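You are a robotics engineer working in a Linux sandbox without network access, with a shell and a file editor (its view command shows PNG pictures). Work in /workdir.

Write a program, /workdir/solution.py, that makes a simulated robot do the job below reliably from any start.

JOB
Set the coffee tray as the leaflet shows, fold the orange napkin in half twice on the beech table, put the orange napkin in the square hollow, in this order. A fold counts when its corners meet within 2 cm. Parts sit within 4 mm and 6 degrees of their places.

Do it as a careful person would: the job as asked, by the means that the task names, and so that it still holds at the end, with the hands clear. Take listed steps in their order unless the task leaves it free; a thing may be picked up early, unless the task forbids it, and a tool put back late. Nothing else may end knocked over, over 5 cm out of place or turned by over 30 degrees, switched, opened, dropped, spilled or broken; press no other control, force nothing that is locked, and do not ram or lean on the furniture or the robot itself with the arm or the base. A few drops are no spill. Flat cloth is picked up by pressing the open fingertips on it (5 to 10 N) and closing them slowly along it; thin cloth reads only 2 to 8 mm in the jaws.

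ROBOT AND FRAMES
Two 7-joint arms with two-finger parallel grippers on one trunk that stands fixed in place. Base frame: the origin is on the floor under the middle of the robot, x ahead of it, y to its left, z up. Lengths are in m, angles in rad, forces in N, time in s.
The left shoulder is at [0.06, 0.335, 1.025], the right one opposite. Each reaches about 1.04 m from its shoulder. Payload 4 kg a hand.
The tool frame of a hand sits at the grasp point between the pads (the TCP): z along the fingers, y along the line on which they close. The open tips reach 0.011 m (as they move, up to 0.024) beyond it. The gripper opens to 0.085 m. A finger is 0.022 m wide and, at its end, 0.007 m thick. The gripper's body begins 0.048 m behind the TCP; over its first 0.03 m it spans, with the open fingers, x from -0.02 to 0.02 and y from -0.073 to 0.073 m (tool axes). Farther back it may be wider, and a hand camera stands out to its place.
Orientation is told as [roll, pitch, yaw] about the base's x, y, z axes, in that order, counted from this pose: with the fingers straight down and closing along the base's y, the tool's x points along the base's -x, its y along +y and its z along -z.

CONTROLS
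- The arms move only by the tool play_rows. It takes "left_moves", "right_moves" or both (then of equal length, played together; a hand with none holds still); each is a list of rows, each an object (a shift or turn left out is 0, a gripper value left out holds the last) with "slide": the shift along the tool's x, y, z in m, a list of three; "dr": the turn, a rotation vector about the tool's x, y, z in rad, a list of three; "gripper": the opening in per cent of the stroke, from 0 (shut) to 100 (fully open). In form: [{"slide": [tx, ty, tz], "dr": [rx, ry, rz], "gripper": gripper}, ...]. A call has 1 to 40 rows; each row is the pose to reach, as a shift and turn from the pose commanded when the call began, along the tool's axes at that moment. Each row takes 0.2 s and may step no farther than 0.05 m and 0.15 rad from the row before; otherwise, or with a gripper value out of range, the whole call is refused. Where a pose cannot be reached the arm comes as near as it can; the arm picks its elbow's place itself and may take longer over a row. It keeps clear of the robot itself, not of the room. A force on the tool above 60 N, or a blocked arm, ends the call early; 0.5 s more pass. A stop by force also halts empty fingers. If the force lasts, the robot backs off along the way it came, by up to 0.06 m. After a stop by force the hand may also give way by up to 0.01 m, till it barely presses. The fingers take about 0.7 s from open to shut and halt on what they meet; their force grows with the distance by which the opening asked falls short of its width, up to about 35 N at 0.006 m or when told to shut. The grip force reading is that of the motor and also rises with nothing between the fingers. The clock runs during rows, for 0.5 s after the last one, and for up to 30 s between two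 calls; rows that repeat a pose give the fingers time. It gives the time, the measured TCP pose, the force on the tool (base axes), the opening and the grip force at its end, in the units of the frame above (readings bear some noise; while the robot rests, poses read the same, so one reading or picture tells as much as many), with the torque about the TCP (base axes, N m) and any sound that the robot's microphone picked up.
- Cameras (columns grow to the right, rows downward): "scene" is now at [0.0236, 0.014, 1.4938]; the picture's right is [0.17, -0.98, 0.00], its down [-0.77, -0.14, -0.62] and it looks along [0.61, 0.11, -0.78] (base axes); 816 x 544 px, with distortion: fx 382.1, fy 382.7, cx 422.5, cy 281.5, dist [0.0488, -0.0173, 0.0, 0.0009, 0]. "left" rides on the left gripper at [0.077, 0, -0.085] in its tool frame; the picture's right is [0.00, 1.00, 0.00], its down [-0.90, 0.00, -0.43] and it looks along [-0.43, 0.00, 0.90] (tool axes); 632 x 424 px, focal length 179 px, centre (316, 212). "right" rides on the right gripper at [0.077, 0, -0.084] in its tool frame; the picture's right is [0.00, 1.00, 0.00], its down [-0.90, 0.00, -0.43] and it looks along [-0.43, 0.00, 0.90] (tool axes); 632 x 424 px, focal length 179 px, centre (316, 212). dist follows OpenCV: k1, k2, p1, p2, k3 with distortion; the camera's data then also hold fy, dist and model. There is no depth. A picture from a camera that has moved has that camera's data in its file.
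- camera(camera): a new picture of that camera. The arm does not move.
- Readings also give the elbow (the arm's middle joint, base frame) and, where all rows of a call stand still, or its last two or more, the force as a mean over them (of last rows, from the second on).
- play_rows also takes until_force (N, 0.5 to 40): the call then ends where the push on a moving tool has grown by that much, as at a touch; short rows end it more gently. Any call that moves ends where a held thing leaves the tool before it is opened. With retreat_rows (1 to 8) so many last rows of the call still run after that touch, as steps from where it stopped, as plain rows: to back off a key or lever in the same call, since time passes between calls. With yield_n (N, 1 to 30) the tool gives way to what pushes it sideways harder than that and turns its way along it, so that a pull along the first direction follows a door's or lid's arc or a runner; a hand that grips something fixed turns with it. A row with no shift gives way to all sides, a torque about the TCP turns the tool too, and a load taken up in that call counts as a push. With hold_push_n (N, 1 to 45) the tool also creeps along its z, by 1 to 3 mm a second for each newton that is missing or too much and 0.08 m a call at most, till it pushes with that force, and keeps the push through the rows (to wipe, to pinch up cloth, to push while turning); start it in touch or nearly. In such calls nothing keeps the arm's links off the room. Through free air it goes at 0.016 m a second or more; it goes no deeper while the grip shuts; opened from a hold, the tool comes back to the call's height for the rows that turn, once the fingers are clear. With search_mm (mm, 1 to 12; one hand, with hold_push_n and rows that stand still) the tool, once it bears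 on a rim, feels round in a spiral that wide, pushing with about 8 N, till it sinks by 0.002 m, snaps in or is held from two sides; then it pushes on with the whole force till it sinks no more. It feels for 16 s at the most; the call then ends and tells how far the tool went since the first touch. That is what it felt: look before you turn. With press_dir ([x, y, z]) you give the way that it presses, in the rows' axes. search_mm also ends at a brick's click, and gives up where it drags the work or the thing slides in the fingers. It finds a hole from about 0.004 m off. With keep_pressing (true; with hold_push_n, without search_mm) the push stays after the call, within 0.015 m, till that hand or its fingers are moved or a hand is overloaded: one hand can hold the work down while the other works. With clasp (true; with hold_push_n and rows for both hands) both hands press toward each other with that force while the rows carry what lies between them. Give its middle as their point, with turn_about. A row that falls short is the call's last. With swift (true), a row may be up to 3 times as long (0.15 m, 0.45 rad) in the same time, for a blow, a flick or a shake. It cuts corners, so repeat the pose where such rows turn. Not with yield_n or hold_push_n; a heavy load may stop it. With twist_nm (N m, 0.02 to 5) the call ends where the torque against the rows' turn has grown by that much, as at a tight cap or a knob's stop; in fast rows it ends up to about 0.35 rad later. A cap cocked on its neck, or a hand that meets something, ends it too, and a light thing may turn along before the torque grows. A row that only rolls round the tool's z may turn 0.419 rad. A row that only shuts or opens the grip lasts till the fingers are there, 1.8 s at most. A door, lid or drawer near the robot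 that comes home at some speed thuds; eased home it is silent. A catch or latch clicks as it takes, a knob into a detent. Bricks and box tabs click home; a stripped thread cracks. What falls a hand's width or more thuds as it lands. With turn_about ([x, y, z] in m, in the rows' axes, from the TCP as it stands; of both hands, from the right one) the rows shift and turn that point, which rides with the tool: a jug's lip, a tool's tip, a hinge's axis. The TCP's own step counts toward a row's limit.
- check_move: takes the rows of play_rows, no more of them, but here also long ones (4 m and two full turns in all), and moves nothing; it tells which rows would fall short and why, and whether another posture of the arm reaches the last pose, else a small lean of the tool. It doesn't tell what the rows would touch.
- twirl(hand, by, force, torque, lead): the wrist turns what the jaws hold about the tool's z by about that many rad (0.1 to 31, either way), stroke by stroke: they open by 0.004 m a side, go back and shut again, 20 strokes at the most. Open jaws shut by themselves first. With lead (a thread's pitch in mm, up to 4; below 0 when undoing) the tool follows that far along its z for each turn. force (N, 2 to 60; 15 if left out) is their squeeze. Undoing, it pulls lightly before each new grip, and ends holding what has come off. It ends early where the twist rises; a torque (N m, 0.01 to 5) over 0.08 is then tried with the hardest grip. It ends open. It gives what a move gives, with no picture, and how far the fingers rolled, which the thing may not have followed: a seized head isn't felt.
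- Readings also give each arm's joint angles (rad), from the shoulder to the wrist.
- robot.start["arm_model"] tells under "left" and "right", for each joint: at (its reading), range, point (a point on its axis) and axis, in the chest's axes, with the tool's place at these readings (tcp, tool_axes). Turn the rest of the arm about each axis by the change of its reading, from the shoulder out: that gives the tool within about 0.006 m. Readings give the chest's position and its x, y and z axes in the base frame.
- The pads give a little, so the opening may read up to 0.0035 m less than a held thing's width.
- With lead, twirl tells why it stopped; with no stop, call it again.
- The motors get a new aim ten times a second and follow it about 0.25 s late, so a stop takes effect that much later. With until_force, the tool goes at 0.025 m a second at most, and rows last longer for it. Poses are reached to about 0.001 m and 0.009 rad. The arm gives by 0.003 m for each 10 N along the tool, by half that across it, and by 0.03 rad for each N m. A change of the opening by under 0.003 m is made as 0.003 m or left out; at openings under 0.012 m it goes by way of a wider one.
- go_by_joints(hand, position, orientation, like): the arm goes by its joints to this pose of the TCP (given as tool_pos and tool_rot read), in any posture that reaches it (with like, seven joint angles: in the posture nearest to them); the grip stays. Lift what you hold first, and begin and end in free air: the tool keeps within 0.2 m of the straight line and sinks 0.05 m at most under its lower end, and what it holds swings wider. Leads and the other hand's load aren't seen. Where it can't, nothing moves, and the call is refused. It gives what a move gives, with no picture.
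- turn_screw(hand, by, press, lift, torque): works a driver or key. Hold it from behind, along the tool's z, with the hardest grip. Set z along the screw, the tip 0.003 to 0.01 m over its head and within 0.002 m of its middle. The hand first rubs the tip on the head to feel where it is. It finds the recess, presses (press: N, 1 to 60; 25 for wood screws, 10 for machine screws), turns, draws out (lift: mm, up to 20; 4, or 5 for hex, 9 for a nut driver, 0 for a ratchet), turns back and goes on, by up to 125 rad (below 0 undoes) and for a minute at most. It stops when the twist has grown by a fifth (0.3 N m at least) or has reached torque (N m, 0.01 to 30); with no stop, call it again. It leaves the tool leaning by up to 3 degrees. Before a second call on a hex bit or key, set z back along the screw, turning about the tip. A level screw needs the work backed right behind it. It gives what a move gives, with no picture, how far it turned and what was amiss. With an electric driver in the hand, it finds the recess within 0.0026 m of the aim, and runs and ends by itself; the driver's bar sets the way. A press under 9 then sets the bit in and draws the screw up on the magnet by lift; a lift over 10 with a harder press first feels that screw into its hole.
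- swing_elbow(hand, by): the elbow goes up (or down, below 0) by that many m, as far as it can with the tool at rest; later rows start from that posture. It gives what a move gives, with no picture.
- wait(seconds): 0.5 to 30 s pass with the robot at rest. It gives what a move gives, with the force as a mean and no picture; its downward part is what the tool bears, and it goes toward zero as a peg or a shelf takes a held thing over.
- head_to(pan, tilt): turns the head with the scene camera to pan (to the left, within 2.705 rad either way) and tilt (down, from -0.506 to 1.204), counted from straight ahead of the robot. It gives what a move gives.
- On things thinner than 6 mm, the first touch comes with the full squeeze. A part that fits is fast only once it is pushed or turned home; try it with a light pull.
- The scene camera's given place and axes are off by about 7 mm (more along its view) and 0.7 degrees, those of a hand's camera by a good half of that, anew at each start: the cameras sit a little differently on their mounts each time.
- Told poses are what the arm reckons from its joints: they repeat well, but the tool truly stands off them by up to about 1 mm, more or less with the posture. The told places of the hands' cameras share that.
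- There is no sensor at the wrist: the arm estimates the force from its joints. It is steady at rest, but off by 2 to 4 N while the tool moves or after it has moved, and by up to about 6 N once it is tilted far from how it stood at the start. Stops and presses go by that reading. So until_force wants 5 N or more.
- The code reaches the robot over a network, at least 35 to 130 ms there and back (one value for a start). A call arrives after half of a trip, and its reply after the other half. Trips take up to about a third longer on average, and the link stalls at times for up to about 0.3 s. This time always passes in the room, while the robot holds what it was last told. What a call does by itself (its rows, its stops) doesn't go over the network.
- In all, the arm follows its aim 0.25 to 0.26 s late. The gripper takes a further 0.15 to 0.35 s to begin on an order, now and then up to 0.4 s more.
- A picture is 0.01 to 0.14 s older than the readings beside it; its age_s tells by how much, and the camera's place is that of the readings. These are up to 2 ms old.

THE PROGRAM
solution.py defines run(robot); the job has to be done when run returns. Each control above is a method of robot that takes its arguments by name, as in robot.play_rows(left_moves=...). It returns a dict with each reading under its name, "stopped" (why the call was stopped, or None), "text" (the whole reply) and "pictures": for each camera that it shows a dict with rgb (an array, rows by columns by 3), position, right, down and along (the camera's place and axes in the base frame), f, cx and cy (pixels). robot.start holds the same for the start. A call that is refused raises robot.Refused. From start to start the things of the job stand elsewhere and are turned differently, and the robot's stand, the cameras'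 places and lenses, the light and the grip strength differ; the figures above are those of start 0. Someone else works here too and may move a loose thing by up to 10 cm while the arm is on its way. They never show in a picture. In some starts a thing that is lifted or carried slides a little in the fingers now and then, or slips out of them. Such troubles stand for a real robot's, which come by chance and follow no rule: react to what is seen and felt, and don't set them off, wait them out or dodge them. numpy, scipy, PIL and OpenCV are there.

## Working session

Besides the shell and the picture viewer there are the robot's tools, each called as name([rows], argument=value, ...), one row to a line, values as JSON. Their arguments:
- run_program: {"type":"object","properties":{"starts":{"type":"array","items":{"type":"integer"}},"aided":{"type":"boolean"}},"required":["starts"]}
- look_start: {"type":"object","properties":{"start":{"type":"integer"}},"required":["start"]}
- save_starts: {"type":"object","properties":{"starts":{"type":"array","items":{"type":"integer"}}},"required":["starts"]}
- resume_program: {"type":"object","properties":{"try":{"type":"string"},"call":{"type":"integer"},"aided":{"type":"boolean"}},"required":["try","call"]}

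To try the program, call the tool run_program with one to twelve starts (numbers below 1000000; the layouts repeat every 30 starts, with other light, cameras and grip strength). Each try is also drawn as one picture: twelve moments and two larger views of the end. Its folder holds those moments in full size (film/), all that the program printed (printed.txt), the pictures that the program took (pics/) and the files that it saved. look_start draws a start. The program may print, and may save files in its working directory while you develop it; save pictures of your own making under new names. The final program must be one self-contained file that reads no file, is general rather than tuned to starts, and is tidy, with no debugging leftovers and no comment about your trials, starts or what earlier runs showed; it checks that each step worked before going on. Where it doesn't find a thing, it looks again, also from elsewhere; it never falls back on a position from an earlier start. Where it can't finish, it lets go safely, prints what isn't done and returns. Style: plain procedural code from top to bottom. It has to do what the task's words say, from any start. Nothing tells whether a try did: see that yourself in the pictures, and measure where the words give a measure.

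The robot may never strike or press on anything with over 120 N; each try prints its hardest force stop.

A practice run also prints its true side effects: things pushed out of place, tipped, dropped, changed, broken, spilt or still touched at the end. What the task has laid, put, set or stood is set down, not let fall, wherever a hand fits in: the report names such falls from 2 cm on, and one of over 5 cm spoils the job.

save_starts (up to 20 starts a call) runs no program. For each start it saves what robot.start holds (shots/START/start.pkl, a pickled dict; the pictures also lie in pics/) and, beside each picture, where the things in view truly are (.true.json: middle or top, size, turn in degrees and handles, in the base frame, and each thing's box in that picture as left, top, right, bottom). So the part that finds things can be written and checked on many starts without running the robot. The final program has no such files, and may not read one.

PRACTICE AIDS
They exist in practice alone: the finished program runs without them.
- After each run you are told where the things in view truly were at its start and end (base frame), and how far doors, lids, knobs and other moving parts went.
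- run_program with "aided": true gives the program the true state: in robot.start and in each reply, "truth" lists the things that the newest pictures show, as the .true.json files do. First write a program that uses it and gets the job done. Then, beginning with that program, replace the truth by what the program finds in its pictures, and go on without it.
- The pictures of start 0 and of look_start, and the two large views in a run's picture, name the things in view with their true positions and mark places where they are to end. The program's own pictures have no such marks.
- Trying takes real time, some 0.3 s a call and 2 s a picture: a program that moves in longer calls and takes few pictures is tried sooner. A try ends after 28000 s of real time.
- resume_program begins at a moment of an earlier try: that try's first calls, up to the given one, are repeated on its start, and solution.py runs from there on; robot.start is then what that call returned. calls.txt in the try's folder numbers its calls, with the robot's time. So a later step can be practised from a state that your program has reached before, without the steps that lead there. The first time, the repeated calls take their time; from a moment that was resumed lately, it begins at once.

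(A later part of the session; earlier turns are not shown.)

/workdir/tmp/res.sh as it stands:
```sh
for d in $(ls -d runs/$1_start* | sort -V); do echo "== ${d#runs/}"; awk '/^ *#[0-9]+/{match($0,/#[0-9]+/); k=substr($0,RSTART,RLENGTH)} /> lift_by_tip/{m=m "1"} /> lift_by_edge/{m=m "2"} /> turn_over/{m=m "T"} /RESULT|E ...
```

```bash
cd /workdir && sh tmp/res.sh 027 | cut -c1-220 | head -120
```

```text
== 027_start0
#53 {'skew': 1,'gap': 0.02,'sweep': 0.035,'low': 0.008,'bite': 0.029}
#266 1222222TT spread [[277,133,33],[33,103,4],[103,-178,1],[291,-115,37]] [[35.0,102.0],[101.0,-176.0]]
#275 fold1 [45,156,2] [-10,1,2] [-3,5,1] [-11,-292,3] max 293 top 25 [120,132,291,272,1044]
#304 fold2 [19,-173,12] [-7,-11,-11] [-2,1,1] [-11,12,-11] max 24 top 19 [155,148,152,155,943]
#316 table [10,-141,12] [12,-10,-11] [-2,1,1] [12,13,-11] max 24 top 20 [154,142,152,162,992]
#334 put [81,-370,20] [7,-8,-11] [6,-13,-2] [63,50,-10] max 81 top 70 [151,144,155,191,979]
#342 stroked [62,-370,18] [19,-11,-9] [4,-11,0] [80,48,-9] max 93 top 74 [146,137,165,192,964]
#350 end [76,-375,18] [18,-11,-9] [4,-11,0] [82,45,-9] max 93 top 73 [144,142,165,191,977]
== 027_start1
#28 {'skew': 0,'gap': 0.02,'sweep': 0.035,'low': 0.008,'bite': 0.029}
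#102 122 spread [[346,145,14],[71,142,2],[84,-151,1],[368,-137,11]] [[71.0,142.0],[84.0,-153.0]]
#111 fold1 [33,146,1] [13,15,6] [-4,13,1] [2,-294,0] max 309 top 20 [120,119,311,289,1021]
#140 fold2 [19,-178,16] [-1,-23,-15] [-1,10,2] [-24,20,-16] max 58 top 24 [154,128,168,159,948]
#152 table [13,-141,16] [8,-23,-15] [0,10,1] [-5,22,-15] max 56 top 19 [156,136,171,166,960]
#159 failed
#274 122T spread [[323,150,11],[85,155,6],[63,-130,3],[309,-137,3]] [[85.0,164.0],[61.0,-128.0]]
#283 fold1 [30,153,6] [0,-15,1] [-3,-1,5] [5,-298,-5] max 299 top 23 [131,124,300,279,1052]
#312 fold2 [28,-147,16] [-11,-52,-5] [-8,-7,18] [-31,4,-29] max 64 top 25 [152,138,168,162,973]
#324 table [34,-117,14] [-14,-48,-6] [1,-6,5] [-34,10,-14] max 61 top 20 [155,138,172,167,990]
#342 put [210,-248,50] [-114,-136,-32] [-49,-22,-7] [-47,-3,-32] max 180 top 50 [154,147,166,185,969]
#350 stroked [165,-251,49] [-107,-136,-32] [-59,-22,-7] [-25,-3,-33] max 175 top 49 [150,137,170,183,968]
#358 end [191,-254,48] [-120,-130,-33] [-60,-19,-5] [-26,-3,-34] max 179 top 48 [152,142,172,183,964]
== 027_start5
#28 {'skew': 1,'gap': 0.036,'sweep': 0.035,'low': 0.008,'bite': 0.029}
#107 12T spread [[338,144,26],[107,189,8],[59,-102,1],[290,-136,2]] [[103.0,190.0],[56.0,-102.0]]
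#116 fold1 [30,148,3] [-2,-6,6] [4,-3,2] [9,-297,-2] max 300 top 26 [130,114,302,283,1102]
#145 fold2 [80,-94,11] [-58,-107,2] [-2,-8,10] [-95,-47,-22] max 121 top 45 [156,163,109,152,985]
#157 table [58,-46,15] [8,-127,0] [6,-6,2] [-51,-89,-14] max 127 top 40 [152,111,168,152,1048]
#164 failed
#322 122222 ZeroDivisionError
== 027_start6
#28 {'skew': 0,'gap': 0.036,'sweep': 0.035,'low': 0.008,'bite': 0.029}
#181 122T22 spread [[325,176,1],[43,137,1],[80,-147,1],[355,-102,15]] [[40.0,137.0],[79.0,-147.0]]
#190 fold1 [30,145,1] [1,-4,1] [-5,-5,0] [9,-290,0] max 295 top 24 [131,113,297,276,1073]
#219 fold2 [5,-199,1] [3,1,0] [-4,-7,-1] [-12,58,-12] max 60 top 26 [157,145,163,168,962]
#231 table [22,-169,3] [4,-3,-1] [-4,-7,0] [-19,49,-2] max 56 top 19 [152,142,160,159,1008]
#249 put [92,-374,10] [-1,-2,-1] [-63,-42,-2] [69,108,0] max 130 top 28 [152,130,164,166,984]
#257 stroked [76,-377,11] [-1,-2,-2] [-65,-51,0] [59,113,-2] max 129 top 26 [153,137,164,165,971]
#265 end [77,-379,11] [-1,-1,-2] [-69,-50,0] [65,113,-2] max 131 top 25 [153,129,164,166,962]
#354 22 ZeroDivisionError
== 027_start8
#28 {'skew': 1,'gap': 0.02,'sweep': 0.05,'low': 0.008,'bite': 0.029}
#119 12TT spread [[318,143,27],[87,163,1],[37,-115,1],[246,-134,6]] [[85.0,173.0],[36.0,-114.0]]
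#128 fold1 [28,146,4] [7,-18,-2] [-10,-5,0] [23,-294,-3] max 299 top 26 [131,128,288,275,1020]
#157 fold2 [41,-122,12] [-28,-62,-5] [-3,-14,-1] [-42,-28,-10] max 68 top 30 [157,155,150,164,919]
#169 table [58,-97,12] [-24,-63,-8] [-2,-15,-1] [-38,-30,-10] max 67 top 28 [156,154,151,165,935]
#187 put [124,-320,13] [-24,-64,-1] [-43,-129,1] [5,93,-5] max 159 top 37 [156,150,158,159,969]
#195 stroked [92,-320,10] [-8,-70,2] [-33,-134,1] [8,91,-2] max 161 top 40 [151,149,160,163,970]
#203 end [106,-317,10] [-15,-68,2] [-46,-131,1] [18,91,-2] max 162 top 37 [152,147,161,164,967]
#351 2222T ZeroDivisionError
== 027_start10
#28 {'skew': 0,'gap': 0.02,'sweep': 0.05,'low': 0.008,'bite': 0.029}
#133 122T spread [[322,145,19],[57,162,1],[38,-133,1],[274,-124,30]] [[59.0,163.0],[37.0,-132.0]]
#142 fold1 [32,155,9] [-2,-15,-7] [28,-18,-6] [-15,-293,-2] max 311 top 22 [128,132,297,285,1042]
#171 fold2 [17,-219,9] [-4,20,11] [29,-29,-4] [-24,58,-4] max 62 top 29 [157,150,174,177,963]
#183 table [24,-166,1] [-1,3,0] [25,-32,-5] [-15,70,5] max 71 top 20 [157,145,176,165,985]
#190 failed
#349 1222222 ZeroDivisionError
== 027_start11
#28 {'skew': 1,'gap': 0.036,'sweep': 0.05,'low': 0.008,'bite': 0.029}
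#172 12222T spread [[274,134,9],[63,121,1],[104,-167,2],[311,-140,8]] [[62.0,123.0],[101.0,-167.0]]
#181 fold1 [43,152,1] [-8,-1,0] [3,0,1] [-13,-291,5] max 291 top 22 [119,122,292,279,1108]
#210 fold2 [23,-126,9] [-14,-74,-5] [1,-1,3] [-38,-15,-17] max 75 top 27 [153,137,169,168,962]
#222 table [25,-93,10] [-18,-67,-6] [0,0,1] [-29,-16,-5] max 69 top 26 [151,141,164,167,968]
#240 put [230,-242,32] [-131,-146,-15] [2,-35,0] [-103,-59,-23] max 196 top 48 [154,146,172,188,955]
#248 stroked [227,-244,33] [-135,-143,-18] [3,-36,0] [-100,-57,-24] max 197 top 47 [153,147,170,191,963]
#256 end [224,-245,33] [-132,-146,-18] [2,-36,0] [-99,-58,-24] max 197 top 45 [152,148,174,191,955]
#335 22 ZeroDivisionError
== 027_start13
#28 {'skew': 0,'gap': 0.036,'sweep': 0.05,'low': 0.008,'bite': 0.029}
#141 122T spread [[255,124,9],[53,137,1],[53,-151,4],[281,-151,24]] [[55.0,142.0],[49.0,-155.0]]
#150 fold1 [40,160,7] [-5,-6,-4] [0,0,2] [-10,-294,-5] max 294 top 23 [122,128,300,285,1076]
#179 fold2 [-2,-176,8] [42,82,-5] [0,-1,4] [-9,41,-8] max 92 top 27 [154,142,159,167,973]
#191 table [15,-151,5] [44,83,-2] [1,-1,2] [-8,42,-3] max 93 top 20 [154,146,162,168,988]
#209 put [84,-379,12] [59,81,5] [-18,-34,0] [46,162,-3] max 168 top 35 [156,140,159,174,961]
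#217 stroked [61,-384,13] [56,84,0] [-14,-37,0] [33,170,-4] max 173 top 32 [158,135,164,174,938]
#225 end [73,-386,12] [69,75,2] [-30,-32,0] [64,160,-3] max 172 top 34 [156,137,158,176,955]
#371 22222 ZeroDivisionError
== 027_start14
#28 {'skew': 1,'gap': 0.02,'sweep': 0.05,'low': 0.005,'bite': 0.029}
#157 1222T spread [[314,148,8],[92,170,5],[49,-114,14],[266,-137,2]] [[90.0,175.0],[46.0,-111.0]]
#166 fold1 [37,153,1] [-5,-13,6] [-7,-5,12] [1,-296,0] max 301 top 22 [125,134,305,281,1034]
#195 fold2 [25,-202,13] [2,4,-12] [-2,-9,7] [-12,50,-12] max 52 top 28 [154,152,168,167,974]
#207 table [17,-162,8] [11,2,-7] [-1,-10,6] [-5,48,-7] max 48 top 16 [154,152,166,165,978]
#225 put [83,-380,19] [13,0,-10] [-21,-30,-1] [26,140,-8] max 142 top 32 [155,147,160,163,982]
#233 stroked [63,-386,18] [16,-1,-9] [-18,-29,-2] [22,147,-7] max 148 top 36 [152,146,162,163,972]
#241 end [73,-382,17] [16,-2,-8] [-22,-29,0] [39,142,-8] max 147 top 33 [153,145,163,165,974]
#317 22 spread [[327,169,1],[43,138,1],[79,-146,1],[358,-104,14]] [[37.0,141.0],[75.0,-144.0]]
#326 fold1 [32,143,4] [-1,-15,-2] [16,-9,0] [-1,-292,-3] max 301 top 21 [132,133,302,276,1008]
#355 fold2 [24,-207,4] [-5,13,2] [14,-25,1] [-33,55,-4] max 64 top 25 [160,179,153,158,930]
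#367 table [43,-165,1] [2,8,1] [22,-17,0] [-35,37,0] max 50 top 20 [156,150,165,150,977]
#385 put [95,-380,11] [1,5,-1] [-39,-27,0] [82,142,-2] max 163 top 42 [156,146,159,168,956]
#393 stroked [87,-382,10] [2,5,0] [-32,-28,0] [82,146,-1] max 167 top 46 [155,148,161,164,961]
#401 end [82,-384,11] [2,5,-1] [-35,-25,0] [94,139,-2] max 167 top 45 [155,147,159,162,972]
== 027_start19
#28 {'skew': 0,'gap': 0.02,'sweep': 0.05,'low': 0.005,'bite': 0.029}
#78 12 spread [[322,144,13],[48,159,1],[41,-133,3],[317,-140,16]] [[53.0,158.0],[42.0,-132.0]]
#87 fold1 [33,153,1] [0,4,0] [-9,9,2] [1,-298,0] max 302 top 26 [121,126,299,284,1095]
#116 fold2 [16,-188,15] [-5,1,1] [-2,2,2] [-24,36,-18] max 48 top 23 [156,143,152,164,900]
#128 table [18,-160,20] [-2,-2,-10] [-1,2,0] [-1,37,-19] max 43 top 22 [155,144,159,166,962]
#146 put [92,-383,23] [-2,-2,-2] [-27,-19,-1] [101,132,-14] max 169 top 52 [155,140,171,219,1001]
#154 stroked [66,-382,12] [0,-2,-1] [-27,-19,0] [127,131,-3] max 183 top 54 [161,125,173,224,1003]
#162 end [68,-379,18] [-1,-3,-1] [-25,-16,0] [132,123,-9] max 183 top 47 [142,133,236,221,923]
#341 222TTT ZeroDivisionError
== 027_start22
#28 {'skew': 1,'gap': 0.036,'sweep': 0.05,'low': 0.005,'bite': 0.029}
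#169 122222 spread [[368,152,4],[89,158,4],[83,-128,16],[364,-130,14]] [[87.0,159.0],[78.0,-133.0]]
#178 fold1 [31,155,3] [-1,-7,5] [-2,1,16] [3,-295,-2] max 295 top 25 [127,132,296,281,1054]
#207 fold2 [24,-164,5] [6,-35,-4] [-3,-6,2] [-17,12,-4] max 52 top 31 [156,148,162,166,930]
#219 table [30,-143,2] [-3,-17,-1] [-4,-5,1] [-18,32,-1] max 51 top 21 [156,137,164,168,985]
#237 put [80,-370,10] [13,-16,0] [-55,-97,1] [70,134,0] max 160 top 41 [159,143,176,182,948]
#245 stroked [76,-368,13] [13,-18,-4] [-55,-97,0] [74,132,-3] max 161 top 41 [160,137,176,183,967]
#253 end [78,-377,11] [15,-15,-2] [-52,-100,-1] [71,138,-1] max 162 top 35 [156,144,173,179,971]
#347 222 ZeroDivisionError
== 027_start26
#28 {'skew': 0,'gap': 0.036,'sweep': 0.05,'low': 0.005,'bite': 0.029}
#174 1222TT spread [[371,132,1],[78,123,10],[84,-164,1],[285,-95,1]] [[76.0,133.0],[80.0,-166.0]]
#183 fold1 [33,144,8] [-3,-13,3] [-14,-3,-1] [10,-295,-5] max 298 top 21 [131,131,303,282,1006]
#212 fold2 [32,-210,4] [-3,11,-3] [-9,-5,0] [9,35,-3] max 36 top 24 [155,148,162,170,945]
```

```bash
cd /workdir && cat tmp/fo.py tmp/lg.sh tmp/raw.py tmp/ov.py tmp/top.py tmp/joblib.py src/x9.py; grep -h ends runs/027_start*/log.txt | cut -c1-200
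```

```text
import re,sys,glob,numpy as np
for d in sorted(glob.glob(f'/workdir/runs/{sys.argv[1]}_start*'),key=lambda d:int(d.split('start')[1])):
    on=False;order=None;last=None;call=''
    for l in open(d+'/log.txt'):
        m=re.match(r' *#(\d+) t',l)
        if m: call='#'+m.group(1)+' '+' '.join(f'{a}{b}' for a,b in re.findall(r' ([LR]\d+) .*?( w[\d.]+)',l))
        if 'TRUE napkin' in l:
            last=np.array(eval(l[l.index('[['):l.index(']]')+2]))
            if on and len(sys.argv)>2 and not re.search(sys.argv[2],call): continue
            if on: print('   ',call.ljust(26),last[order].tolist())
        if '> fold_again' in l:
            on=True; order=np.argsort(-last[:,1]); print(d[14:].ljust(30),last[order].tolist())
        if 'RESULT fold2' in l: print('    ',l.strip()[-24:])
        if 'RESULT put' in l: on=False
awk -v a=$3 -v b=$4 '/^ *#[0-9]+/{match($0,/#[0-9]+/); k=substr($0,RSTART+1,RLENGTH-1)+0} k>=a&&k<=b' runs/$1_start$2/log.txt | grep -v " cam " | cut -c1-${5:-200}
exec(open('/workdir/tmp/dev.py').read())
T=[]
for s in sys.argv[3:]:
    s,*ks=s.split(':'); run=load_run(f'{sys.argv[1]}_start{s}')
    for k in ks:
        k=min(cams(run),key=lambda j:abs(j-int(k))); r=run[0][k]; im=cv2.resize(cv2.imdecode(r[2]['pictures'][r[1]['camera']]['rgb'],1)[...,::-1],(632,424)); cv2.putText(im,f"{s}#{k} {r[1]['camera']}",(3,14),0,0.5,(255,255,255)); T.append(im)
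sheet(T,int(sys.argv[2]),'/workdir/tmp/a.jpg')
# raw pictures with the outline found in each
exec(open('/workdir/tmp/dev.py').read())
T=[]
for s in sys.argv[3:]:
    s,*ks=s.split(':'); run=load_run(f'{sys.argv[1]}_start{s}')
    for k in ks:
        k=min(cams(run),key=lambda j:abs(j-int(k))); restore(run,k); v=view_at(run,k); im=v['rgb'][...,::-1].copy()
        for p in project(v,napkin_outline([v],0.004)[::2]): cv2.circle(im,tuple(np.clip(p,-999,9999).round().astype(int).tolist()),0,(0,255,0))
        im=cv2.resize(im,(632,424)); cv2.putText(im,f"{s}#{k} {v['camera']}",(3,14),0,0.5,(255,255,255)); T.append(im)
sheet(T,int(sys.argv[2]),'/workdir/tmp/a.jpg')
exec(open('/workdir/tmp/strip.py').read().split("if __name__")[0])
n=int(sys.argv[1]); x0,x1,y0,y1=map(float,sys.argv[2].split(',')); res=(y1-y0)*n/1600; T=[]
for s in sys.argv[3:]:
    d,*ks=s.split(':'); run=load_run(d if '_' in d else d+'*')
    for k in ks:
        k=min(cams(run),key=lambda j:abs(j-int(k))); g=[j for j in cams(run) if abs(j-k)<=2]; restore(run,k)
        im,px=top([view_at(run,j) for j in g],res,0.004 if y1>-0.1 else 0.013,x0,x1,y0,y1)
        for x in np.arange(0,x1,0.05):
            for y in np.arange(-0.4,0.3,0.05): cv2.drawMarker(im,px((x,y)),(0,0,0),0,5)
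        t=truth_at(run,g[-1]).get('orange napkin')
        for i,c in enumerate(t['own_corners'] if t else []): cv2.circle(im,px(to_frame(c)),3,[(255,0,0),(255,255,255)][i%2],1)
        cv2.putText(im,f'{d}#{k}',(2,12),0,0.45,(0,0,0)); T.append(im)
sheet(T,n,'/workdir/tmp/a.jpg')
def say(*a): print(*a, file=open('/workdir/tmp/jobs.out', 'a'))
def corners_now(tag):
    c = true_corners()
    say(tag.ljust(8), '#%d' % len(REC), c[world['order']].round().astype(int).tolist(), 'max %d' % max(np.linalg.norm(a - b) for a in c for b in c), 'w%.1f/%.1f' % (1000 * width('left'), 1000 * width('right')), 'top %d' % (1000 * TRUTH['orange napkin']['top_z'] - 740))
V.update(gap=0.02, sweep=0.055, skew=1, over=0.02, pitch=0.6, push=5)
def both(): return napkin_outline([look(h) for h in HANDS])
def in_hollow(): return napkin_outline([look_at(placed(world['tray'], SQUARE_MIDDLE), 0.25)], 0.013)
def rest():
    abreast(*stance(), (0.17, 0.18), (-0.06, 0.18), (-0.06, 0.05), (0.12, 0.04), (0.16, 0.008)); corners_now('laid')
    lay_over_edge(both()); corners_now('edge')
    ok = fold_again(both()); outline = see_folded(); corners_now('fold2')
    if ok: after(outline)
def after(outline):
    slide_folded(outline, 0.045); outline = see_folded(); corners_now('slid')
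    stroke_corners(outline, 0.0); outline = see_folded(); corners_now('stroked')
    slide_folded(outline, -corners_of(outline)[0][[0, 3], 0].mean() - 0.024); outline = see_folded(); corners_now('back')
    ok = put_napkin(outline); outline = in_hollow(); corners_now('put')
    stroke_corners(outline, HOLLOW_FLOOR); in_hollow(); corners_now('end')


TRACE = 'lift_by_tip lift_by_edge pinch stretch draw_out near_corners turn_over fold_once fold_again put_napkin'.split()
V = {}
def true_corners(): return np.array([to_frame(c) for c in TRUTH['orange napkin']['own_corners']]) * 1000
def result(tag, *extra):
    c = true_corners()[world.get('order', [0, 1, 2, 3])]
    t = ' '.join(map(str, ('RESULT', tag, c[0].round().astype(int).tolist(), *[(a - b).round().astype(int).tolist() for a, b in ((c[1], c[0]), (c[2], c[3]), (c[3], c[0]))], 'max %d' % max(np.linalg.norm(a - b) for a in c for b in c), 'top %d' % (1000 * TRUTH['orange napkin']['top_z'] - 740), 'w%.1f/%.1f' % (1000 * width('left'), 1000 * width('right')), *extra)))
    log(t); print(t, file=open('/workdir/tmp/jobs.out', 'a'))
def run(robot):
    jobs = open('/workdir/tmp/jobs.txt').read().strip().split('\n')
    open('/workdir/tmp/jobs.txt', 'w').write('\n'.join(jobs[1:]))
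    name, call, code = jobs[0].split(' ', 2)
    print('==', os.getcwd()[14:], jobs[0], file=open('/workdir/tmp/jobs.out', 'a'))
    ws = []
    with open(f'/workdir/runs/{name}/worlds.pkl', 'rb') as fh:
        while True:
            try: ws.append(pickle.load(fh))
            except EOFError: break
    world.clear(); world.update(([w for w in ws if w[0] <= int(call) + 1] or ws[:1])[-1][2]); world.update(robot=robot, now=robot.start)
    exec(open('/workdir/tmp/joblib.py').read(), globals())
    exec(code, globals())
  ends [-0.009  -0.149  -0.1235] 0.14649999999997232 0.14649999999997232
  ends [-0.001  -0.1505 -0.1435] 0.14649999999997232 0.14649999999997232
  ends [ 0.011  -0.1535 -0.1535] 0.14649999999997232 0.14649999999997232
  ends [-0.009  -0.152  -0.1385] 0.15699999999997194 0.14199999999997248
  ends [-0.013 -0.149 -0.143] 0.15699999999997194 0.14199999999997248
  ends [-0.001  -0.149  -0.1445] 0.15699999999997194 0.14199999999997248
  ends [-0.009  -0.1505 -0.137 ] 0.1494999999999722 0.14049999999997254
  ends [-0.0115 -0.146  -0.155 ] 0.1494999999999722 0.14049999999997254
  ends [ 0.0005 -0.1505 -0.1565] 0.1494999999999722 0.14049999999997254
  ends [-0.009 -0.158 -0.152] 0.14349999999997243 0.14349999999997243
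  ends [ 0.003 -0.176 -0.172] 0.14349999999997243 0.14349999999997243
  ends [ 0.0125 -0.1865 -0.1805] 0.14349999999997243 0.14349999999997243
  ends [-0.009  -0.146  -0.1355] 0.14649999999997232 0.14349999999997243
  ends [-0.013  -0.1475 -0.1555] 0.14649999999997232 0.14349999999997243
  ends [-0.001 -0.149 -0.161] 0.14649999999997232 0.14349999999997243
  ends [-0.009  -0.146  -0.1325] 0.155499999999972 0.14799999999997226
  ends [-0.0115 -0.1415 -0.1525] 0.155499999999972 0.14799999999997226
  ends [ 0.0005 -0.14   -0.1535] 0.155499999999972 0.14799999999997226
  ends [-0.009  -0.1565 -0.1355] 0.14499999999997237 0.14349999999997243
  ends [-0.001  -0.1515 -0.1555] 0.14499999999997237 0.14349999999997243
  ends [ 0.011  -0.1595 -0.1755] 0.14499999999997237 0.14349999999997243
  ends [-0.009  -0.158  -0.1355] 0.14499999999997237 0.14349999999997243
  ends [-0.01   -0.158  -0.1555] 0.14499999999997237 0.14349999999997243
  ends [-0.0025 -0.167  -0.1755] 0.14499999999997237 0.14349999999997243
  ends [-0.009 -0.149 -0.137] 0.14799999999997226 0.14349999999997243
  ends [-0.0115 -0.149  -0.1505] 0.14799999999997226 0.14349999999997243
  ends [-0.0115 -0.152  -0.1505] 0.14799999999997226 0.14349999999997243
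  ends [-0.009  -0.1505 -0.1355] 0.14499999999997237 0.14499999999997237
  ends [-0.0025 -0.1475 -0.146 ] 0.14499999999997237 0.14499999999997237
  ends [ 0.0095 -0.1475 -0.1475] 0.14499999999997237 0.14499999999997237
  ends [-0.009 -0.158 -0.143] 0.14049999999997254 0.13749999999997264
  ends [ 0.003  -0.167  -0.1625] 0.14049999999997254 0.13749999999997264
  ends [ 0.015  -0.1715 -0.1825] 0.14049999999997254 0.13749999999997264
  ends [-0.009  -0.158  -0.1415] 0.14199999999997248 0.13449999999997275
  ends [-0.007  -0.1535 -0.161 ] 0.14199999999997248 0.13449999999997275
  ends [-0.007  -0.1595 -0.1715] 0.14199999999997248 0.13449999999997275
  ends [-0.009  -0.1505 -0.1355] 0.14799999999997226 0.14499999999997237
  ends [-0.017  -0.152  -0.1555] 0.14799999999997226 0.14499999999997237
  ends [-0.005  -0.1595 -0.1715] 0.14799999999997226 0.14499999999997237
  ends [-0.009  -0.1475 -0.1355] 0.14799999999997226 0.1359999999999727
  ends [-0.0055 -0.1505 -0.155 ] 0.14799999999997226 0.1359999999999727
  ends [-0.01  -0.158 -0.175] 0.14799999999997226 0.1359999999999727
  ends [-0.009 -0.143 -0.14 ] 0.14349999999997243 0.13449999999997275
  ends [-0.001  -0.152  -0.1565] 0.14349999999997243 0.13449999999997275
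  ends [-0.0025 -0.158  -0.164 ] 0.14349999999997243 0.13449999999997275
```

```bash
cd /workdir && sh tmp/lg.sh 027 19 86 150 210; python3 tmp/ov.py 027 3 19:87:93:95:104:107:116 6:198:207:210 && echo ok
```

```text
 RESULT fold1 [33, 153, 1] [0, 4, 0] [-9, 9, 2] [1, -298, 0] max 302 top 26 [121, 126, 299, 284, 1095]
 #88 t164/640  L19 [104.0, 134.1, 34.0] R(h-1.57 t0.30) F[-3, 0, -1] w2.1 R19 [126.5, -126.5, 34.1] R(h1.57 t0.30) F[0, -2, 1] w2.1 
    TRUE napkin [[-2, -152, 0], [-8, 144, -19], [-20, 146, -10], [-5, -147, 2]] 0.48 top 0.025 {}
 > fold_again () 
  #93 t168/669  R2 [125.7, -126.3, 33.8] R(h1.57 t0.30) F[0, -1, 0] w19.9 
  #94 t169/675  R2 [155.9, -126.8, 33.6] R(h1.57 t0.30) F[0, -1, 1] w19.9 
     TRUE napkin [[0, -153, 0], [-7, 143, -19], [-20, 144, -10], [-2, -148, 4]] 0.49 top 0.025 {}
  #95 t171/685  R3 [155.5, -126.5, 94.2] R(h1.57 t0.30) F[1, -2, 2] w39.9 
  #96 t176/717  R7 [-29.4, -55.4, 121.1] R(h1.57 t0.90) F[0, -1, 0] w39.9 
  > scoop ({right:(0.1340, R(h1.57 t0.90))}) 
   #97 t178/731  R8 [-33.1, 134.1, 1.5] R(h1.57 t0.90) F[1, -1, 0] w68.0 
   #98 t181/750  R14 [3.5, 133.1, 39.2] R(h1.57 t0.90) F[0, -1, -1] w68.0 
      TRUE napkin [[0, -153, 0], [-2, 143, -3], [-10, 144, 11], [-3, -148, 4]] 0.48 top 0.025 {}
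   #99 t184/768  R12 [-20.3, 134.9, 21.4] R(h1.57 t0.90) F[2, -2, 5] w2.3 
      TRUE napkin [[-4, -149, -2], [6, 140, 0], [-1, 139, 5], [-9, -143, 2]] 0.47 top 0.024 {}
  < scoop  True  
  ends [-0.009 -0.149 -0.137] 0.14799999999997226 0.14349999999997243
  #100 t191/824  L28 [116.0, -114.5, 69.9] R(h1.19 t0.30) F[-6, 1, 0] w2.3 R28 [-5.3, -126.3, 60.6] R(h-1.26 t0.64) F[4, -2, 1] w2.3 
     TRUE napkin [[-8, -149, -5], [17, -138, 40], [12, -133, 43], [-12, -144, 1]] 0.25 top 0.069 {}
  ends [-0.0115 -0.149  -0.1505] 0.14799999999997226 0.14349999999997243
  #103 t194/846  L2 [116.9, -146.3, 53.6] R(h1.43 t0.30) F[-7, 4, 0] w2.7 R2 [-4.6, -148.3, 45.8] R(h-1.44 t0.61) F[6, -2, 1] w2.3 
     TRUE napkin [[-8, -149, -5], [15, -161, 24], [11, -156, 26], [-12, -147, 1]] 0.25 top 0.051 {}
  ends [-0.0115 -0.152  -0.1505] 0.14799999999997226 0.14349999999997243
  #106 t196/863  L2 [119.3, -163.1, 43.7] R(h1.60 t0.30) F[-8, 2, 0] w2.1 R2 [-6.2, -164.3, 33.9] R(h-1.58 t0.60) F[6, -1, 2] w2.3 
     TRUE napkin [[-9, -152, -3], [9, -178, 11], [8, -172, 13], [-11, -150, 0]] 0.25 top 0.039 {}
  #107 t198/876  R2 [-6.4, -164.8, 34.4] R(h-1.58 t0.60) F[2, -2, 1] w20.4 
     TRUE napkin [[-9, -152, -3], [26, -189, 17], [13, -187, 16], [-11, -150, -1]] 0.27 top 0.039 {}
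  #108 t200/883  R4 [-57.3, -163.8, 81.9] R(h-1.57 t0.60) F[2, 0, -1] w20.4 
     TRUE napkin [[-9, -152, -3], [16, -188, 15], [11, -187, 16], [-11, -150, -1]] 0.27 top 0.039 {}
  #109 t202/891  L2 [121.9, -162.0, 44.2] R(h1.60 t0.30) F[-2, 0, 1] w19.9 
  #110 t203/897  L2 [155.6, -161.3, 46.3] R(h1.59 t0.29) F[-2, 2, 0] w19.9 
  #111 t204/899  L3 [155.9, -161.2, 106.4] R(h1.59 t0.29) F[-1, 0, 1] w39.9 
 < fold_again  True None 
 #112 t208/904  L17 [12.3, 406.6, 259.7] R(h0.00 t0.20) F[-1, 0, 0] w39.9 
 #113 t210/905  R2 [-56.8, -164.0, 146.3] R(h-1.57 t0.60) F[1, -1, 0] w20.4 
 #114 t214/911  R21 [24.4, -109.2, 146.9] R(h0.62 t0.10) F[0, -1, 1] w84.8 
 RESULT fold2 [16, -188, 15] [-5, 1, 1] [-2, 2, 2] [-24, 36, -18] max 48 top 23 [156, 143, 152, 164, 900]
 #117 t217/916  R5 [96.7, -98.1, 58.5] R(h0.03 t0.01) F[0, -1, 2] w84.8 
 #118 t218/919  R3 [98.5, -98.4, 19.6] R(h0.04 t0.00) F[0, 0, 1] w84.8 
 #119 t221/934  R11 [130.6, -76.6, 14.0] R(h-0.04 t0.01) F[-2, -2, 4] w85.3 MISS6 
    TRUE napkin [[17, -123, 1], [40, -161, 15], [34, -160, 17], [16, -121, 1]] 0.28 top 0.024 {}
 #120 t222/938  R2 [130.8, -75.7, 52.2] R(h-0.04 t0.00) F[0, -2, 0] w84.8 
 #121 t223/939  R2 [64.4, -96.5, 59.5] R(h0.00 t0.01) F[1, 1, 1] w84.8 
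 #122 t225/945  R6 [26.0, -94.6, 19.2] R(h-0.00 t0.00) F[1, -1, 2] w84.8 
    TRUE napkin [[17, -123, 1], [9, -159, 13], [14, -161, 9], [16, -121, 1]] 0.28 top 0.022 {}
 #123 t227/952  R5 [26.2, -94.5, 14.9] R(h-0.00 t0.01) F[0, 0, 2] w85.3 MISS4 
    TRUE napkin [[17, -123, 1], [9, -159, 9], [13, -162, 1], [16, -121, 1]] 0.28 top 0.019 {}
 #124 t228/958  R2 [26.2, -94.9, 54.8] R(h-0.00 t0.01) F[1, 0, 0] w84.8 
    TRUE napkin [[17, -123, 1], [18, -160, 20], [16, -162, 10], [16, -121, 1]] 0.28 top 0.022 {}
 #125 t229/960  R3 [26.3, -94.7, 144.9] R(h-0.00 t0.01) F[0, 0, 0] w84.8 
 #126 t231/963  R7 [24.6, -109.0, 147.6] R(h0.62 t0.10) F[0, 0, 0] w84.8 
 RESULT table [18, -160, 20] [-2, -2, -10] [-1, 2, 0] [-1, 37, -19] max 43 top 22 [155, 144, 159, 166, 962]
 > put_napkin (<(402, 3)>) 
  #129 t234/967  R6 [65.4, -80.2, 58.9] R(h-0.01 t0.00) F[-1, 0, 2] w84.8 
  #130 t235/971  R3 [66.1, -81.0, 18.9] R(h-0.02 t0.00) F[1, -1, 2] w84.8 
  #131 t238/986  R11 [21.7, -86.6, 13.8] R(h0.02 t0.01) F[3, 0, 4] w85.3 MISS5 
     TRUE napkin [[-12, -130, -13], [-24, -168, 16], [-24, -170, 3], [-21, -128, -4]] 0.28 top 0.016 {}
  #132 t239/991  R2 [21.1, -87.4, 52.6] R(h0.01 t0.01) F[1, -1, -1] w84.8 
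     TRUE napkin [[-9, -131, -16], [-28, -169, 4], [-23, -169, -6], [-19, -128, -10]] 0.29 top 0.018 {}
  > scoop ({left:(-0.0268, R(h1.36 t0.80)), right:(-0.1497, R(h1.78 t0.80))}) 
   #133 t244/1000  L21 [-23.3, -22.8, 1.4] R(h1.36 t0.80) F[0, -2, 2] w77.9 R21 [-22.6, -153.8, 1.0] R(h1.78 t0.80) F[3, -2, 1] w77.9 
   #134 t248/1014  L14 [14.1, -21.9, 39.3] R(h1.36 t0.79) F[0, -1, 1] w77.9 R14 [13.3, -154.0, 39.4] R(h1.78 t0.79) F[2, 0, -1] w77.9 
      TRUE napkin [[-15, -129, -11], [-12, -170, 19], [-7, -170, 9], [-21, -127, -4]] 0.28 top 0.034 {}
   #135 t250/1032  L12 [-20.5, -20.2, 21.2] R(h1.36 t0.80) F[2, 0, 5] w8.4 R12 [-20.3, -156.5, 22.2] R(h1.78 t0.80) F[1, -1, 6] w2.7 
      TRUE napkin [[-3, -123, -26], [-9, -168, 10], [-7, -168, 7], [-13, -122, -25]] 0.26 top 0.039 {}
  < scoop  True  
  #136 t253/1053  L10 [93.8, -19.9, 183.7] R(h1.42 t0.61) F[0, -2, -1] w2.7 R10 [94.5, -157.1, 185.1] R(h1.73 t0.62) F[0, -1, 0] w2.3 
     TRUE napkin [[50, -58, 80], [103, -168, 170], [104, -168, 167], [55, -60, 94]] 0.15 top 0.186 {}
     TRUE napkin [[50, -53, 79], [103, -168, 169], [104, -168, 167], [53, -57, 95]] 0.15 top 0.187 {}
  #139 t260/1094  L23 [100.1, -234.8, 44.0] R(h1.42 t0.62) F[0, -1, 2] w2.7 R23 [100.8, -370.7, 44.1] R(h1.73 t0.62) F[3, -1, 1] w2.3 
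     TRUE napkin [[192, -250, 9], [110, -382, 29], [111, -382, 26], [167, -271, 9]] 0.27 top 0.058 {}
  #140 t262/1105  L2 [100.0, -234.8, 43.7] R(h1.42 t0.62) F[-1, 0, 1] w20.4 R2 [101.0, -370.6, 44.4] R(h1.73 t0.62) F[3, -2, 0] w20.4 
     TRUE napkin [[193, -250, 9], [109, -382, 28], [108, -383, 25], [167, -270, 9]] 0.3 top 0.054 {}
  #141 t263/1110  L4 [55.8, -216.3, 91.6] R(h1.42 t0.62) F[0, -2, 1] w20.4 R4 [55.7, -389.0, 93.3] R(h1.73 t0.62) F[2, -1, 0] w20.4 
     TRUE napkin [[193, -250, 9], [92, -383, 23], [90, -385, 21], [166, -270, 8]] 0.32 top 0.052 {}
  #142 t266/1113  L5 [127.8, -147.4, 218.7] R(h1.57 t0.30) F[-2, -1, 0] w20.4 R5 [128.6, -458.5, 220.5] R(h1.57 t0.30) F[0, 0, 0] w20.4 
 < put_napkin  True <view> 
 #143 t269/1117  L16 [13.3, 407.1, 260.1] R(h0.00 t0.21) F[2, -1, 1] w20.4 
 #144 t273/1121  R13 [100.0, -316.0, 155.9] R(h0.20 t0.10) F[1, -1, 0] w85.3 
 RESULT put [92, -383, 23] [-2, -2, -2] [-27, -19, -1] [101, 132, -14] max 169 top 52 [155, 140, 171, 219, 1001]
 #147 t275/1125  R3 [132.6, -331.2, 66.5] R(h0.00 t0.01) F[0, 0, 1] w85.3 
 #148 t277/1130  R6 [92.9, -331.3, 27.5] R(h-0.00 t0.01) F[1, 0, 1] w85.3 
    TRUE napkin [[193, -250, 9], [66, -382, 11], [66, -384, 10], [166, -270, 9]] 0.33 top 0.054 {}
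 #149 t279/1134  R5 [93.4, -331.2, 22.2] R(h-0.00 t0.01) F[1, 1, 2] w85.3 MISS5 
    TRUE napkin [[193, -250, 9], [68, -382, 10], [66, -384, 9], [166, -270, 9]] 0.33 top 0.054 {}
 #150 t280/1137  R2 [93.4, -331.3, 63.0] R(h-0.00 t0.01) F[1, 0, 0] w85.3 
    TRUE napkin [[193, -250, 9], [66, -382, 12], [66, -384, 11], [166, -270, 9]] 0.33 top 0.054 {}
ok
```

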